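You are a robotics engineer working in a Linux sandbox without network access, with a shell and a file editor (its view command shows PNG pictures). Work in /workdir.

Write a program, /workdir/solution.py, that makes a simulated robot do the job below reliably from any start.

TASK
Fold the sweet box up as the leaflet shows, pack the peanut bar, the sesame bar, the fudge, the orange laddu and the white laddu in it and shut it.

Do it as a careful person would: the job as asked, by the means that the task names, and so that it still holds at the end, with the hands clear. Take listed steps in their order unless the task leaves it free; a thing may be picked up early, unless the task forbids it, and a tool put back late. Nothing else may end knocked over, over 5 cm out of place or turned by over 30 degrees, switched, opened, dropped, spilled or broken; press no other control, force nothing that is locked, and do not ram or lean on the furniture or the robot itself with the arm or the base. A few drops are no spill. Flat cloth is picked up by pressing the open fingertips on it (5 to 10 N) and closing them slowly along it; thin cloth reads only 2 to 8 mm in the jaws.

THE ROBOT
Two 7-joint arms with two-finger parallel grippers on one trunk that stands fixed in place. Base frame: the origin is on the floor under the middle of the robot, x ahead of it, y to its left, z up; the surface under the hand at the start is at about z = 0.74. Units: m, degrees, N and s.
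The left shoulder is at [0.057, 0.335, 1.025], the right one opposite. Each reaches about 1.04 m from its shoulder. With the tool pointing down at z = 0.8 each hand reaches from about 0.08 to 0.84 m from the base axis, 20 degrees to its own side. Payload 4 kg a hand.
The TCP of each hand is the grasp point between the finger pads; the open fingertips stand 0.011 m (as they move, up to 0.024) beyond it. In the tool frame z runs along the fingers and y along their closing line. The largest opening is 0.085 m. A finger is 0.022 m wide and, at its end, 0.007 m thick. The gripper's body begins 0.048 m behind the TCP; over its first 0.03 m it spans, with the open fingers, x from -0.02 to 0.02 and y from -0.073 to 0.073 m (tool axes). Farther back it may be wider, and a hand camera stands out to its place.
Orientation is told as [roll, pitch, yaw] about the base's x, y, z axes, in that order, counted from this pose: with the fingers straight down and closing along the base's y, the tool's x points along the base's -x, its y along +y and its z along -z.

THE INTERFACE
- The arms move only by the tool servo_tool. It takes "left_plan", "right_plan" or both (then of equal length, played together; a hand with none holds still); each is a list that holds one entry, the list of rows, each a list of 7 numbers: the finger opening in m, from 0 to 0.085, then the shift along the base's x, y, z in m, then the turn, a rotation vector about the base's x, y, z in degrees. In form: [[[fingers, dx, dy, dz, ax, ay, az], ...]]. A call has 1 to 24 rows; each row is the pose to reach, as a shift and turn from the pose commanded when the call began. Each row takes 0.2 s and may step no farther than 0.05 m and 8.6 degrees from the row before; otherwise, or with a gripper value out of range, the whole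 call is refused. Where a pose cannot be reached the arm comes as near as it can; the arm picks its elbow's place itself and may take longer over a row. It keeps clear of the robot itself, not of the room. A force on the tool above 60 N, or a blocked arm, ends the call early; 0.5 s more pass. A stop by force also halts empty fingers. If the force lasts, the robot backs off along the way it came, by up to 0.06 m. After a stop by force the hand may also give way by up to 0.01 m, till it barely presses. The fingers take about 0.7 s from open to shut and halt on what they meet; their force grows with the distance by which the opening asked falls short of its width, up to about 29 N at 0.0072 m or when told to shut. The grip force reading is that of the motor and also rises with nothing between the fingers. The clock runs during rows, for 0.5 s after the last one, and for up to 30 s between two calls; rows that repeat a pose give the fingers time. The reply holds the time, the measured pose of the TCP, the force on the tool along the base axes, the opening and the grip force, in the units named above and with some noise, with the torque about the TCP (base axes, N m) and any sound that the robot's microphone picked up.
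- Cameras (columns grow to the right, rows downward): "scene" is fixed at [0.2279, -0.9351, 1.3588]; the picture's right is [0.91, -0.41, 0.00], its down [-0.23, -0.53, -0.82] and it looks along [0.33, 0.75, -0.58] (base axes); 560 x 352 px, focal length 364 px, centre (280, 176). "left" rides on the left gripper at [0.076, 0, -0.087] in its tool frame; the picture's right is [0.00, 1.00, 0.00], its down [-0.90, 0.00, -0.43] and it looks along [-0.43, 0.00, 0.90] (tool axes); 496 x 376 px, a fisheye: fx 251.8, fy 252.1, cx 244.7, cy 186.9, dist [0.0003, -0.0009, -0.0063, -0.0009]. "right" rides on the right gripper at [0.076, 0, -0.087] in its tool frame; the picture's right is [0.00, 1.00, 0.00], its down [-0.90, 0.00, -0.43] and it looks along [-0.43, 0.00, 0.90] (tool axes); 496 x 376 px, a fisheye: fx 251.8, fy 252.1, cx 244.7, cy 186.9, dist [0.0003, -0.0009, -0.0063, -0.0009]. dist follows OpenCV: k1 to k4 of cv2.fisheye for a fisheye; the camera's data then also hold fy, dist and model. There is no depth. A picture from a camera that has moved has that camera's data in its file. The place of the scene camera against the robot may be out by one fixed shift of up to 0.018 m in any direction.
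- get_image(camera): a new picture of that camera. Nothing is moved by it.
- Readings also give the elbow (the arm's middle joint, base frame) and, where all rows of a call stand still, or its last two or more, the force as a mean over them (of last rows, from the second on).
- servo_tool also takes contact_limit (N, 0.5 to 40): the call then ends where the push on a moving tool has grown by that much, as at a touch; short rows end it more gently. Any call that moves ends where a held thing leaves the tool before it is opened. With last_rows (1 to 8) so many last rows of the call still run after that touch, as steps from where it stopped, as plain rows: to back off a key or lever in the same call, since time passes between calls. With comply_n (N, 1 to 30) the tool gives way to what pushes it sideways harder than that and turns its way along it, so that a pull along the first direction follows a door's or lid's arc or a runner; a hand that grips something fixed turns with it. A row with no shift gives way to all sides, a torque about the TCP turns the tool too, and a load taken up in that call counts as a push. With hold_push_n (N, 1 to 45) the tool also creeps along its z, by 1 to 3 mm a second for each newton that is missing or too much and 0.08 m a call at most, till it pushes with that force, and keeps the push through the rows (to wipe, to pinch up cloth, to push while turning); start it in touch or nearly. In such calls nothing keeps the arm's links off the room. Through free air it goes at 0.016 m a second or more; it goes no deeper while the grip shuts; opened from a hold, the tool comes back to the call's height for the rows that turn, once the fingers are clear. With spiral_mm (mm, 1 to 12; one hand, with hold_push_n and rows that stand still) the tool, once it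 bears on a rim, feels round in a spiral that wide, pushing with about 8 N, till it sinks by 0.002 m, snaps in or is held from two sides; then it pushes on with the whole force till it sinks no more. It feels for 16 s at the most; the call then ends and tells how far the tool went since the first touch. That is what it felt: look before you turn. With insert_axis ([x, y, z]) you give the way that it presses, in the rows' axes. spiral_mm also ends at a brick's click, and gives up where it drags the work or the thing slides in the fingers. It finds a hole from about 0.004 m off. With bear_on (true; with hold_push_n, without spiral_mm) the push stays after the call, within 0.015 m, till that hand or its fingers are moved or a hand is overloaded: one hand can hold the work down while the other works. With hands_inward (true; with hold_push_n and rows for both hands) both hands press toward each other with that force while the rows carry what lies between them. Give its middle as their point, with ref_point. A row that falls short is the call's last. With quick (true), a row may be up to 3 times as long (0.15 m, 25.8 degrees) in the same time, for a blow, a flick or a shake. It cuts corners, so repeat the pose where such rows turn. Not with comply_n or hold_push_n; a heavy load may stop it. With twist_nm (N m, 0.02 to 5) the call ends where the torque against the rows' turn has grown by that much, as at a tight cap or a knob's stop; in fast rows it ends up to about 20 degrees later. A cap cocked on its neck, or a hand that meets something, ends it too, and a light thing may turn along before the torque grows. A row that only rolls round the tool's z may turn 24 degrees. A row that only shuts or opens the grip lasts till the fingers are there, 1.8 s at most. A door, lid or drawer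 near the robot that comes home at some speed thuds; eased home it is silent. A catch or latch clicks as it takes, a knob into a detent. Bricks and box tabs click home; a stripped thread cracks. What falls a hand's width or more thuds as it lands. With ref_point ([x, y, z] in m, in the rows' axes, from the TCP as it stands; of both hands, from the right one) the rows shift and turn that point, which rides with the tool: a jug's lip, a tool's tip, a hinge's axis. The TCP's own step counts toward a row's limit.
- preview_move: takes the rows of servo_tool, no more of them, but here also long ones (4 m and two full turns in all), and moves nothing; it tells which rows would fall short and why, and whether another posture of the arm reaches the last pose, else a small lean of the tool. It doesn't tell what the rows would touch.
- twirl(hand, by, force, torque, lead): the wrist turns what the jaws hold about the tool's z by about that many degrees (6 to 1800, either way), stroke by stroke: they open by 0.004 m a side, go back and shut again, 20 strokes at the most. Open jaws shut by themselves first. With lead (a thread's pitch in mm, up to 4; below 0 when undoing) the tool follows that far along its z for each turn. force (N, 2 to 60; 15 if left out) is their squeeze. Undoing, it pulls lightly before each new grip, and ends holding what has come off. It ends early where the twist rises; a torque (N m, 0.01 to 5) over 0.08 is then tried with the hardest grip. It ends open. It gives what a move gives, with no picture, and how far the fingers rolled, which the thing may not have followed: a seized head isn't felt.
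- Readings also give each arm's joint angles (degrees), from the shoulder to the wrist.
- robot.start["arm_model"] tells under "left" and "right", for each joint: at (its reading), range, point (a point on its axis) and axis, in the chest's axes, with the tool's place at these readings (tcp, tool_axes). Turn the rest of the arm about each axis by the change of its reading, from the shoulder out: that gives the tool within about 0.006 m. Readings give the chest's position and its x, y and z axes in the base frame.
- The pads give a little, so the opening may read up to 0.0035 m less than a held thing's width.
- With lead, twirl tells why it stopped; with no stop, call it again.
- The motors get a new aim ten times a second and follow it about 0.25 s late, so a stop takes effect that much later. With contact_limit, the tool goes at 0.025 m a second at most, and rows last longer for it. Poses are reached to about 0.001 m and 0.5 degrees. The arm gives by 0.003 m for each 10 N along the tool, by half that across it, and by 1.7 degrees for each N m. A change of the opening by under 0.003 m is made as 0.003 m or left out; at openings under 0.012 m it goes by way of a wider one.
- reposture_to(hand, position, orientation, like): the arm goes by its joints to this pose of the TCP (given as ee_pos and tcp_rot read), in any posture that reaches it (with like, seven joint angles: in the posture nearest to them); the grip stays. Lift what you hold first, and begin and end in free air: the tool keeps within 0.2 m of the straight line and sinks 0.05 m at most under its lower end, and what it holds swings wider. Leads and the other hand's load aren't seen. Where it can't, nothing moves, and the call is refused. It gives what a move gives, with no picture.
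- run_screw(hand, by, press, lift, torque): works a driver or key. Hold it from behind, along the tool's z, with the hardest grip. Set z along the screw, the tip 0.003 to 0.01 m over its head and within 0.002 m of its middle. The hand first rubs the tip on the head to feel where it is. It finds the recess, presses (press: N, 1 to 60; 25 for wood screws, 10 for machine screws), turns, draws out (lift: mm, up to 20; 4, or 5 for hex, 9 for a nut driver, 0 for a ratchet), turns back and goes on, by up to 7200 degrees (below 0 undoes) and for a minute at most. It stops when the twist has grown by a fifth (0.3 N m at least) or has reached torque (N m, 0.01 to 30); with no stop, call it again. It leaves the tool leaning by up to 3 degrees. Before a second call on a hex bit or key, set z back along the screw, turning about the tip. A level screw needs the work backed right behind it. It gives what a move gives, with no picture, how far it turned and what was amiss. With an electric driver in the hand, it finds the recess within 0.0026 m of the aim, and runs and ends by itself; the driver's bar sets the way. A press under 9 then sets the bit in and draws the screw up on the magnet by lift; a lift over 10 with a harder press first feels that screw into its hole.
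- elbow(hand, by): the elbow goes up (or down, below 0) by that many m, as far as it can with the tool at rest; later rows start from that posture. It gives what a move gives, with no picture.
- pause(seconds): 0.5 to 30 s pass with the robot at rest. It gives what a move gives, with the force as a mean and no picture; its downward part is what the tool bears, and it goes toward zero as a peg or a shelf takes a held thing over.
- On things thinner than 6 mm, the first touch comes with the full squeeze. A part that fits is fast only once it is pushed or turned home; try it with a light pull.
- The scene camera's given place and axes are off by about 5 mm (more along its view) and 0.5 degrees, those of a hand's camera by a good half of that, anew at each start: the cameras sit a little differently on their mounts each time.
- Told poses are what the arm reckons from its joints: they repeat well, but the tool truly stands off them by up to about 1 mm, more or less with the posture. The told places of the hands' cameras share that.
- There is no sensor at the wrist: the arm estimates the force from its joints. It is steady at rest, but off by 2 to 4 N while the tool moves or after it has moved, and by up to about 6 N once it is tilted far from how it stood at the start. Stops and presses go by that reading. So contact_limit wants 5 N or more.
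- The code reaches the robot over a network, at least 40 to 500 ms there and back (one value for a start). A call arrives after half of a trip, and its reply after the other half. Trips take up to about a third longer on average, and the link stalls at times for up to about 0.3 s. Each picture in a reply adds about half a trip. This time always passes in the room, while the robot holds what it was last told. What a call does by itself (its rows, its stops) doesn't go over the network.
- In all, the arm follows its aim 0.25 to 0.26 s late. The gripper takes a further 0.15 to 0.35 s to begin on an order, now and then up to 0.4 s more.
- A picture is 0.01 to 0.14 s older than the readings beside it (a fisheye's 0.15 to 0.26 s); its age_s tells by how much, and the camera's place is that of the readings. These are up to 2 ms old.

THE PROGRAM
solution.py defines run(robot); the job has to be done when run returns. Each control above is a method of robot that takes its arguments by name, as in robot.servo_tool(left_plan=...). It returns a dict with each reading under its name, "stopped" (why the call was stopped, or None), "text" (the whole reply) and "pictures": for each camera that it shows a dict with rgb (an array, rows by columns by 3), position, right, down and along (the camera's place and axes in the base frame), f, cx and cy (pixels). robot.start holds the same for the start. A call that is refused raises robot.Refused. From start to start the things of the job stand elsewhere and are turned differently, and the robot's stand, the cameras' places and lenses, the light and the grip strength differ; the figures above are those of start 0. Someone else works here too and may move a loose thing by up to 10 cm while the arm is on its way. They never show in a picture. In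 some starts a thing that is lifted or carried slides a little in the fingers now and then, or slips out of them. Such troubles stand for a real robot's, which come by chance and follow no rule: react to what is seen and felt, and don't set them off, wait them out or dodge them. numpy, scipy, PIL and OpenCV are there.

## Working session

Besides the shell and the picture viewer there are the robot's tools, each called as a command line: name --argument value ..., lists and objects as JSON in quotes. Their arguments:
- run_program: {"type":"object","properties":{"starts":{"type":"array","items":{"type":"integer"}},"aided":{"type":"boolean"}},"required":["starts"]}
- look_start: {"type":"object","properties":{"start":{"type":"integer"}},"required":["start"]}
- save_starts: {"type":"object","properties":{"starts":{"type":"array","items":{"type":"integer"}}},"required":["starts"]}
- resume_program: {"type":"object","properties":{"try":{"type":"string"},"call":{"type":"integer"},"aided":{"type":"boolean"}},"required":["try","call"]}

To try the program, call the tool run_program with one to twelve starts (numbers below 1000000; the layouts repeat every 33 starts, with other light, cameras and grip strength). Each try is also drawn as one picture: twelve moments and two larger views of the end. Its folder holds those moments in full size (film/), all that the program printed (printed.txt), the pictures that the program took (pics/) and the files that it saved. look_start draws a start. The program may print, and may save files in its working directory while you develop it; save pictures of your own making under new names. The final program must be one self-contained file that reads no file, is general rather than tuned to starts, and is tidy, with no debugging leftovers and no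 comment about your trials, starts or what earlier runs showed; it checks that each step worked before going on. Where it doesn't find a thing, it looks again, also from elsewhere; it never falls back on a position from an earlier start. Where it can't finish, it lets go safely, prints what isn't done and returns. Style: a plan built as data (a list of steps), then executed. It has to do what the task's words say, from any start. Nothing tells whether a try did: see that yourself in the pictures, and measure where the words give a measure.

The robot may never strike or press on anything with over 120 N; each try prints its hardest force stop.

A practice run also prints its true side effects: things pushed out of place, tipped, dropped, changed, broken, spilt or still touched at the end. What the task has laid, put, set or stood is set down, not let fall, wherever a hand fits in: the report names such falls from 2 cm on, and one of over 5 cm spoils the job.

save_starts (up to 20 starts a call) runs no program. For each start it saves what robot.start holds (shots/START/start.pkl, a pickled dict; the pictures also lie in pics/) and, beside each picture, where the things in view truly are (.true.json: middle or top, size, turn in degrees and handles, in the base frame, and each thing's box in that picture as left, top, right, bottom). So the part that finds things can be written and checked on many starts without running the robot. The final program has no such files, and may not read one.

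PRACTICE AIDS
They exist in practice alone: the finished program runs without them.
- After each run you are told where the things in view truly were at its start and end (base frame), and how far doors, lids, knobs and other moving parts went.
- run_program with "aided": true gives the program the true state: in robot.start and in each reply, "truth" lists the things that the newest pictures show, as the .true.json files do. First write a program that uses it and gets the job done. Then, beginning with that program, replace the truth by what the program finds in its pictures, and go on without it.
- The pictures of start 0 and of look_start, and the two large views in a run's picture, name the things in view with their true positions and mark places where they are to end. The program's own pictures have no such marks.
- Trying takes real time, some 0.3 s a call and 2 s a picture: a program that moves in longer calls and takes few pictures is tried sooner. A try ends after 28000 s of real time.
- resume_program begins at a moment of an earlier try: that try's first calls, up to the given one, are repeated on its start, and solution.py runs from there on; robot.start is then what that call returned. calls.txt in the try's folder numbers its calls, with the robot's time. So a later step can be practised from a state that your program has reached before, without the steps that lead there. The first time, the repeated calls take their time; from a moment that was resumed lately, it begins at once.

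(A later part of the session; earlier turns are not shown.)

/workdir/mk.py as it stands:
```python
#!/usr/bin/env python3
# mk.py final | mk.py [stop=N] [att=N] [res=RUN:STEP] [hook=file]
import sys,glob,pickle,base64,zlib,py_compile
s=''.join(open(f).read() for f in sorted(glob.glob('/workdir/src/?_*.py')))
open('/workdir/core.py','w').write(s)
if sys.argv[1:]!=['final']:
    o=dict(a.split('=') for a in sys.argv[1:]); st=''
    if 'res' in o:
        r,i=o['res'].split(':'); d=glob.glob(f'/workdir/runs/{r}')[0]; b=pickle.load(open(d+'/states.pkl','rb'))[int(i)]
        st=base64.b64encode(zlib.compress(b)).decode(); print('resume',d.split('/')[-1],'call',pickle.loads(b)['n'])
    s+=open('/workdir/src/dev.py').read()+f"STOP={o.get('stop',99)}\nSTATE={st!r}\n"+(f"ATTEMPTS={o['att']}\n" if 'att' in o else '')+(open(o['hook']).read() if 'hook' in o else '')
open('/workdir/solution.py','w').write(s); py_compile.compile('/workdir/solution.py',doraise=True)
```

```bash
cd /workdir && ./mk.py && wc -l src/*.py solution.py
```

```text
   257 src/a_arms.py
   348 src/b_box.py
   156 src/c_sweets.py
   167 src/d_paths.py
   104 src/dev.py
   346 src/e_job.py
   395 src/f_pack.py
  1775 solution.py
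  3548 total
```

```bash
cd /workdir && cat src/f_pack.py
```

```text
class Job(Folder):
    """The steps that survey the table, lay the work out and pack the sweets."""

    def __init__(self, robot):
        super().__init__(robot)
        self.sweets = {}
        self.packed = {}
        self.bare = None
        self.laid_out = False

    def calibrate(self):
        """Finds the blank, and takes both cameras' errors from views of it from all round."""
        self.arms.get_ready()
        pictures = {hand: [self.picture(hand)] for hand in HANDS}

        def views():
            self.gain = {hand: colour_gain(hand, pictures[hand]) for hand in HANDS}
            return [View(hand, picture, self.gain[hand], self.errors[hand])
                    for hand in HANDS for picture in pictures[hand]]

        self.box = Box().sought_in(views())
        spots = {}
        for hand, y in (("left", 130), ("right", -220)):
            away = self.box.to_table(pose(0, y, 0))[:2] - SHOULDER[hand][:2]
            spots[hand] = SHOULDER[hand][:2] + away * min(1, 650 / np.linalg.norm(away))
        spots["right"][1] = min(spots["right"][1], spots["left"][1] - 300)
        for yaw, z in ((0, 90), (90, 210), (180, 80)):
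            self.travel(z, left=pose(*spots["left"], z, yaw, opening=OPEN),
                        right=pose(*spots["right"], z, -yaw, opening=OPEN))
            for hand in HANDS:
                pictures[hand].append(self.picture(hand))
        seen = views()
        self.box = Box().sought_in(seen)
        self.box.fit(seen, (25, 12), {})
        self.box.fit(seen, (10, 6, 3, 2), {}, self.errors)
        require(self.box.match > 0.6, "the blank isn't to be seen")

    def others(self, *names):
        """All sweets but these, as sure sightings."""
        return [(1.0, other, place) for other, place in self.sweets.items() if other not in names]

    def find_sweets(self):
        """Looks the table over until all sweets that aren't packed are found. Returns the views."""
        wanted = [name for name in SWEETS if name not in self.packed]
        views, found = [], self.others(*wanted)
        for x, y in ((540, 190), (730, 190), (540, 20), (560, 350), (780, 320), (700, 0), (450, 150)):
            self.travel(left=looking_at("left", x, y, 340))
            views.append(self.view("left"))
            found += [seen for name in wanted for seen in sightings(views[-1], name, (x + 60, y), 270)
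                      if seen[2][0] > self.table_edge]
            places = sort_out(found)
            if len(views) > 1 and len(places) == len(SWEETS):
                self.sweets = places
                return views
        raise Trouble("not found: " + ", ".join(name for name in wanted if name not in places))

    def survey(self):
        """Finds the table's near edge, the sweets and the bare wood between them."""
        self.travel(left=looking_at("left", 540, 190, 340), right=looking_at("right", 420, -300, 330))
        views = [self.view(hand) for hand in HANDS]

        def seen(layer):
            return np.max([sample(layer(view) * view.clear, view.project(grid(MAP_XS, MAP_YS, 0)))
                           for view in views], axis=0) > 0.5

        wood = seen(lambda view: view.wood)
        other = seen(lambda view: 1 - view.card) & ~wood
        balance = (other.astype(int) - wood)[MAP_XS < 620][:, MAP_YS < 350].sum(axis=1)
        self.table_edge = MAP_XS[np.argmax(np.cumsum(balance))]
        views += self.find_sweets()
        self.bare = cv2.medianBlur(seen(lambda view: view.wood).astype(np.uint8), 5)
        x = min(self.table_edge + 108, 585)
        places = [np.array([x, y, 0]) for y in (-185, -200, -215)]
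        self.work_place = min(places, key=lambda place: len(self.in_the_way(place)))

    def way_to(self, goal):
        """The blank's places as it slides to the goal, turning about its middle."""
        middle = np.array([0, -80])
        start, end = (np.r_[placed(middle, place), place[2]] for place in (self.box.place, goal))
        count = int(np.max(np.abs(end - start) / (18, 18, 4))) + 2
        return [np.r_[placed(-middle, place), place[2]] for place in np.linspace(start, end, count)]

    def distance_to_work(self, goal):
        """A map of the distance to where the blank will slide and be folded."""
        free = np.ones(self.bare.shape, np.uint8)
        blank = [panel.outline for panel in PANELS.values()]
        finger = rectangle(14, 34) + (EDGES["front wall"].offset, 220)
        for outlines, place, margin in [(blank, place, 1) for place in self.way_to(goal)[1:]] + [(blank + [finger], goal, 10)]:
            for outline in outlines:
                corners = np.int32(np.round((placed(outline, place) - (MAP_XS[0], MAP_YS[0]))[:, ::-1] / 4))
                cv2.fillPoly(free, [corners], 0)
                cv2.polylines(free, [corners], True, 0, margin)
        return 4 * cv2.distanceTransform(free, cv2.DIST_L2, 5)

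    def distance_to_tray(self):
        """A map of the distance to the tray and its open lid."""
        x, y = np.moveaxis(self.box.local(grid(MAP_XS, MAP_YS, 0)[..., :2]), -1, 0)
        return np.maximum(np.abs(x), y) - WALL_Y - 20

    def in_the_way(self, goal):
        distance = self.distance_to_work(goal)
        return [name for name, place in self.sweets.items() if np.min(sample(
            distance, (top_points(name, place)[None, :, 1::-1] - (MAP_YS[0], MAP_XS[0])) / 4, 99)) < 1]

    def free_spots(self, name, allowed):
        """Spots of bare table for a sweet, the nearest first."""
        radius = np.linalg.norm(footprint(name, np.zeros(3)), axis=1).max()
        spots = grid(MAP_XS, MAP_YS, 0)[..., :2]
        room = np.minimum(4 * cv2.distanceTransform(self.bare, cv2.DIST_L2, 5), allowed)
        for other, place in self.sweets.items():
            if other != name:
                room = np.minimum(room, np.linalg.norm(spots - place[:2], axis=2) - SWEETS[other].length / 2)
        room[np.linalg.norm(spots - SHOULDER["left"][:2], axis=2) > 690] = 0
        cost = np.linalg.norm(spots - self.sweets[name][:2], axis=2) + 8 * np.maximum(radius + 30 - room, 0)
        usable = room > radius + 8
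        require(usable.any(), f"there is no room for the {name}")
        return spots[usable][np.argsort(cost[usable])]

    def set_aside(self, name, allowed):
        """Moves a sweet to a free spot within easy reach, first drawing nearer one that lies crosswise far off."""
        for depth in (2.5, 3.2, 3.8, 4.2, 4.5):
            self.find_again(name)
            spot = self.free_spots(name, allowed)[0]
            radial = bearing(spot - SHOULDER["left"][:2])
            grasp = self.choose_grasp(name, [np.r_[spot, radial + turn] for turn in (90, 45, 135, 0)], 0)
            if grasp:
                return self.carry(name, grasp)
            self.nudge(name, depth)
        raise Trouble(f"the fingers don't get at the {name}")

    def make_room(self):
        for _ in SWEETS:
            for name in self.in_the_way(self.work_place)[:1]:
                self.set_aside(name, self.distance_to_work(self.work_place))

    def is_in_place(self, slack=1):
        return np.all(np.abs(self.box.place - self.work_place) / slack < (13, 12, 4.5))

    def drag_paths(self):
        """For each hand, the poses in which its fingertips go along with the blank to the work place."""
        places = self.way_to(self.work_place + (0, 0, 0.15 * (self.work_place - self.box.place)[2]))
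        paths = {}
        for hand, y, yaw, most_lean in (("left", 60, 112, 32), ("right", -230, -225, 16)):
            x = np.clip(self.table_edge + 45 - placed((0, y), self.box.place)[0], 0, 70)
            touches = [pose(x, y, CARD + FINGER_HALF_WIDTH * sin(lean), yaw, lean * heading(yaw))
                       for lean in sweep(0, most_lean, 1)]
            paths[hand] = [first_in_reach(hand, [Box(place).to_table(q) for q in touches]) for place in places]
        return paths

    def lay_straight(self):
        """Slides the blank to the work place; the fingertips slip a little, and those with the longer way press harder."""
        for _ in range(7):
            self.travel(**{hand: at_height(path[0], TRAVEL_Z) for hand, path in self.drag_paths().items()})
            require(self.look_around(), "the blank isn't where it was")
            if self.is_in_place():
                self.laid_out = True
                return
            paths = self.drag_paths()
            self.move(**{hand: [shifted(path[0], z=8)] for hand, path in paths.items()})
            lengths = {hand: max(np.linalg.norm((path[-1] - path[0])[:2]), 4) for hand, path in paths.items()}
            for hand, path in paths.items():
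                slip = (path[-1] - path[0])[:2] * (0.08 + 4 / lengths[hand])
                depth = 3 + 6 * lengths[hand] / max(lengths.values())
                paths[hand] = [shifted(q, *(slip * k / (len(path) - 1)), -depth) for k, q in enumerate(path)]
            self.move(6, **{hand: path[:1] for hand, path in paths.items()})
            self.move(**paths)
            self.box.place = self.work_place.copy()
        raise Trouble("the blank doesn't slide into place")

    def draw_near(self):
        """Takes the tray by its front wall and draws it toward the sweets, where both hands reach the lid."""
        self.over(left=astride_front(93.3, 75, 35))
        self.look(*HANDS)
        tops = np.concatenate([top_points(name, place) for _, name, place in self.others(*self.packed)]
                              + [np.zeros((0, 3))])
        ahead = tops[np.abs(tops[:, 0] - self.work_place[0]) < 115, 1]
        self.go(25, left=[astride_front(93.3, 25, 35)] + [astride_front(93.3, 25, 7)] * 4)
        tip = self.tip("left")
        require(7.5 < tip[6] < 12 and tip[2] < 32, "the front wall isn't between the fingers")
        x = min(self.work_place[0], self.table_edge + 95)
        self.work_place[:2] = x, np.min(ahead - 140, initial=at_arms_length(x, 675))
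        self.box.place = self.work_place.copy()
        self.go(15, left=[astride_front(93.3, 25, 7)])
        self.go(25, left=[astride_front(93.3, 25, 35)] * 3 + [astride_front(93.3, TRAVEL_Z, 35)] * 2)
        self.look(*HANDS)

    def take_stock(self, after_trouble):
        """Readies the arms for a step; after trouble, also finds the box and brings it back if it has strayed."""
        if self.arms.is_twisted():
            self.let_go()
            self.arms.move({hand: [at_height(q, max(q[2], 230))] for hand, q in self.arms.aim.items()})
            self.arms.get_ready()
        if after_trouble and self.gain:
            self.find_box()
            if self.laid_out and not self.is_in_place(1 if not self.packed else 3):
                if self.locked:
                    self.draw_near()
                else:
                    self.lay_straight()

    def find_again(self, name):
        """Looks at a sweet from close above, following it if it has been moved."""
        for _ in range(4):
            last = self.sweets[name]
            yaw = 180 + bearing(last - SHOULDER["left"])
            eyes = [eye_over(*(last[:2] + short * heading(yaw)), 200, yaw, tilt)
                    for short, tilt in ((-25, 10), (0, 25), (20, 35), (50, 45), (120, 45))]
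            self.travel(left=first_in_reach("left", eyes))
            place = sort_out(self.others(name) + sightings(self.view("left"), name, last, 130)).get(name)
            if place is None:
                self.find_sweets()
                continue
            self.sweets[name] = place
            if np.linalg.norm((place - last)[:2]) < 25:
                return
        raise Trouble(f"the {name} isn't to be seen")

    def sees(self, name):
        """Whether the left hand's camera sees the sweet where it should be."""
        place = self.sweets[name]
        return any(score > 0.42 and np.linalg.norm((seen - place)[:2]) < 13
                   for score, _, seen in sightings(self.view("left"), name, place, 12))

    def obstacles(self, name):
        """The top points of the box and of the other sweets."""
        rim = self.box.folded(RIM_PANEL, np.c_[RIM_POINT, np.full(len(RIM_POINT), CARD)])
        return np.concatenate([rim] + [top_points(other, place) for _, other, place in self.others(name)])

    def nudge(self, name, depth):
        """Draws a sweet toward the left shoulder under the fingertips, as far as the way is clear."""
        sweet, place, obstacles = SWEETS[name], self.sweets[name], self.obstacles(name)
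        yaw = 180 + bearing(place - SHOULDER["left"])
        ends = placed([(0, side * (sweet.length - sweet.width) / 2) for side in (-1, 1)], place)
        touches = [pose(*max(ends, key=heading(yaw).dot), sweet.height + FINGER_HALF_WIDTH * sin(lean),
                        yaw, lean * heading(yaw)) for lean in (20, 35, 50, 60)]
        touch = first_in_reach("left", touches)

        def is_clear(way):
            tops = top_points(name, place + (*way, 0))
            return (np.linalg.norm((tops[:, None] - obstacles)[..., :2], axis=2).min() > 8
                    and room_around(shifted(touch, *way), obstacles) > 4)

        ways = (length * heading(yaw + turn) for length in (130, 90, 50) for turn in (0, -20, 20, -40, 40, -60, 60))
        way = next((way for way in ways if all(is_clear(way * k) for k in sweep(0.2, 1, 0.2))), None)
        require(way is not None, f"the {name} is hemmed in")
        self.travel(left=shifted(touch, z=12))
        self.move(5, left=[shifted(touch, z=-depth)])
        self.move(15, left=[shifted(touch, *way, -depth)] * 2 + [shifted(touch, *way, 30)])

    def choose_grasp(self, name, goals, floor):
        """The best poses in which the left hand takes a sweet and sets it down at the first goal that it can.

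        A hand that sways across its jaws reaches farther, but holds too loosely for a lift into the tray.
        """
        sweet, place, obstacles = SWEETS[name], self.sweets[name], self.obstacles(name)
        toward = SHOULDER["left"][:2] - place[:2]
        low = 10 if sweet.shape == "ball" else 6
        sways = (0,) if floor or sweet.shape == "square" else (0, 10)
        picks = []
        for turn, tilt, sway, spare in itertools.product(
                range(0, 360, SYMMETRY[sweet.shape]), sweep(-50, 50, 12.5), sways, (20, 10)):
            yaw, z = (place[2] + 90 + turn + 15) % 360 - 15, low + FINGER_HALF_WIDTH * abs(sin(tilt))
            across = heading(yaw + 90) * np.sign(toward @ heading(yaw + 90))
            pick = pose(*place[:2], z + sway / 4, yaw, tilt * heading(yaw) + sway * across, sweet.width + spare)
            if wrist_turns("left", pick) and reaches("left", pick, shifted(pick, z=70)):
                room = min(room_around(pick, obstacles), 12)
                if room > 2:
                    picks.append((abs(tilt) + 5 * sway - spare - 6 * room, tilt, pick))
        for goal in goals:
            options = []
            for tilt, flip in itertools.product({tilt for _, tilt, _ in picks}, (90, 270)):
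                yaw, z = (goal[2] + flip + 15) % 360 - 15, floor + low + FINGER_HALF_WIDTH * abs(sin(tilt))
                put = pose(*goal[:2], z, yaw, tilt * heading(yaw), sweet.width + 6)
                if wrist_turns("left", put) and reaches("left", put, shifted(put, z=70)) and room_around(put, obstacles) > 2:
                    options += [(cost + 0.08 * (abs(pick[3] - self.arms.aim["left"][3]) + abs(yaw - pick[3])), pick, put)
                                for cost, pick_tilt, pick in picks if pick_tilt == tilt]
            if options:
                return Grasp(*min(options, key=lambda option: option[0])[1:], goal)
        return None

    def close_on(self, sweet, pick):
        """Closes the fingers until they just bear on a sweet. Returns the opening asked."""
        sway = abs(pick[4:6] @ heading(pick[3] + 90))
        for squeeze in SQUEEZES[sweet.shape]:
            opening = sweet.width - squeeze - sway / 25
            self.move(left=[pick] * 2 + [shifted(pick, opening=opening)] * 4)
            if 0.9 < self.arms.grip_force("left") < 8 + sway / 3:
                return opening
        raise Trouble("nothing is between the fingers")

    def carry(self, name, grasp):
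        """Picks a sweet up, carries it no higher than need be and sets it down; if the way is barred, puts it back."""
        pick, put, goal = grasp
        sweet = SWEETS[name]
        self.travel(left=shifted(pick, z=36))
        require(self.sees(name), f"the {name} has been moved")
        require(not self.arms.move({"left": [pick]}, 12, contact_limit=8), f"the fingers came down on the {name}")
        grip, path = self.close_on(sweet, pick), []
        for q in np.linspace(pick, put, int(np.linalg.norm((put - pick)[:2]) / 30) + 2):
            over_wall = np.abs(self.box.local(q[:2])).max() < WALL_Y + sweet.length / 2 + 50
            path.append(shifted(q, z=64 if over_wall and self.locked else 42, opening=grip))
        if self.arms.move({"left": [path[0], *path, path[-1], shifted(put, z=30, opening=grip)]}, 35):
            put, goal = pick, self.sweets[name]
            self.travel(left=shifted(pick, z=30, opening=grip))
        self.arms.move({"left": [shifted(put, z=0.5, opening=grip)]}, 12, contact_limit=8)
        self.sweets[name] = goal
        down = shifted(self.arms.aim["left"], opening=put[6])
        self.move(25, left=[down] * 3 + [at_height(down, 60), shifted(at_height(down, TRAVEL_Z), opening=OPEN)])
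        require(goal is grasp.goal and self.sees(name), f"the {name} hasn't arrived")

    def is_inside(self, name):
        """Whether a sweet lies in the tray, clear of where the wings and the flap come down."""
        outline = self.box.local(footprint(name, self.sweets[name]))
        return np.all((outline > (-82, -89)) & (outline < (82, 80)))

    def in_tray(self, slot):
        return np.r_[placed(slot[:2], self.box.place), slot[2] + self.box.place[2]]

    def free_slots(self, name):
        """Places in the tray that are clear of the other sweets, the sweet's own first."""
        own = np.array(SWEETS[name].slot, float)
        slots = [own + way for way in itertools.product(range(-108, 109, 6), range(-108, 109, 6), (0, 45, -45, 90))]
        taken = np.concatenate([[(0, 0, 0)]] + [top_points(other, at) for _, other, at in self.others(name)])[:, :2]
        for slot in sorted(slots, key=lambda slot: np.linalg.norm((slot - own) / (1, 1, 1.5))):
            goal = self.in_tray(slot)
            apart = np.abs(turned(taken - goal[:2], -goal[2])) - (SWEETS[name].width / 2, SWEETS[name].length / 2)
            if np.all(np.abs(footprint(name, slot) + (0, 4)) < (76, 79)) and apart.max(axis=1).min() > 5:
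                yield goal

    def pack(self, name):
        """Lays a sweet in the tray, anew if it has fallen in; one that lies awkwardly is first set down nearer."""
        self.over(left=eye_over(10, 40, 200, 160, 15), right=pose(0, -277, 230, -180, opening=45))
        self.look(*HANDS)
        self.sweets.update({other: self.in_tray(slot) for other, slot in self.packed.items()})
        last = self.sweets[name]
        self.find_again(name)
        if not self.is_inside(name) or np.linalg.norm((self.sweets[name] - last)[:2]) > 8:
            grasp = self.choose_grasp(name, itertools.islice(self.free_slots(name), 9), CARD)
            if not grasp and not self.is_inside(name):
                self.set_aside(name, self.distance_to_tray())
                self.find_again(name)
                grasp = self.choose_grasp(name, self.free_slots(name), CARD)
                require(grasp, f"the fingers don't get at the {name}")
            if grasp:
                self.carry(name, grasp)
        place = self.sweets[name]
        self.packed[name] = np.r_[self.box.local(place[:2]), place[2] - self.box.place[2]]


Step = namedtuple("Step", "what action arguments", defaults=[()])
PLAN = [
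    Step("find the blank", Job.calibrate),
    Step("find the sweets", Job.survey),
    Step("clear the work place", Job.make_room),
    Step("lay the blank straight", Job.lay_straight),
    Step("fold the near side up", Job.raise_panel, ("near side", 160, 78)),
    Step("fold the far side up", Job.raise_panel, ("far side", 160, 78)),
    Step("turn the near front ear in", Job.turn_ear, ("near front ear", RIGHT_ON_FLOOR, 180, (0, 10), 135, 50)),
    Step("turn the far front ear in", Job.turn_ear, ("far front ear", RIGHT_ON_FLOOR, 180, (-11, 15), 135, 50)),
    Step("fold the front wall up", Job.raise_front),
    Step("roll the inner wall in", Job.roll_in),
    Step("turn the near back ear in", Job.turn_ear, ("near back ear", LEFT_IN_TRAY, -180, (0, -10), 180, 82)),
    Step("turn the far back ear in", Job.turn_ear, ("far back ear", LEFT_IN_TRAY, -180, (0, -10), 180, 82)),
    Step("draw the tray nearer", Job.draw_near),
    Step("crease the near wing", Job.raise_panel, ("near wing", 172, 80)),
    Step("crease the far wing", Job.raise_panel, ("far wing", 172, 80)),
    Step("crease the flap", Job.raise_panel, ("flap", 108, 38)),
    Step("crease the near wing anew", Job.raise_panel, ("near wing", 172, 80)),
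    Step("fold the back wall up", Job.raise_back),
    *(Step("pack the " + name, Job.pack, (name,)) for name in SWEETS),
    Step("shut the lid", Job.shut_lid),
]
ATTEMPTS = 4


def carry_out(job, step):
    """Tries a step until its checks pass, letting go and looking anew in between."""
    for attempt in range(ATTEMPTS):
        try:
            job.take_stock(attempt > 0)
            step.action(job, *step.arguments)
            return True
        except (Trouble, job.robot.Refused) as trouble:
            print(f"{step.what}: {trouble}")
            job.let_go()
    return False


def run(robot):
    job = Job(robot)
    for number, step in enumerate(PLAN):
        if not carry_out(job, step):
            print("Not done: " + "; ".join(rest.what for rest in PLAN[number:]))
            return
    print("The box is folded, packed and shut.")
```

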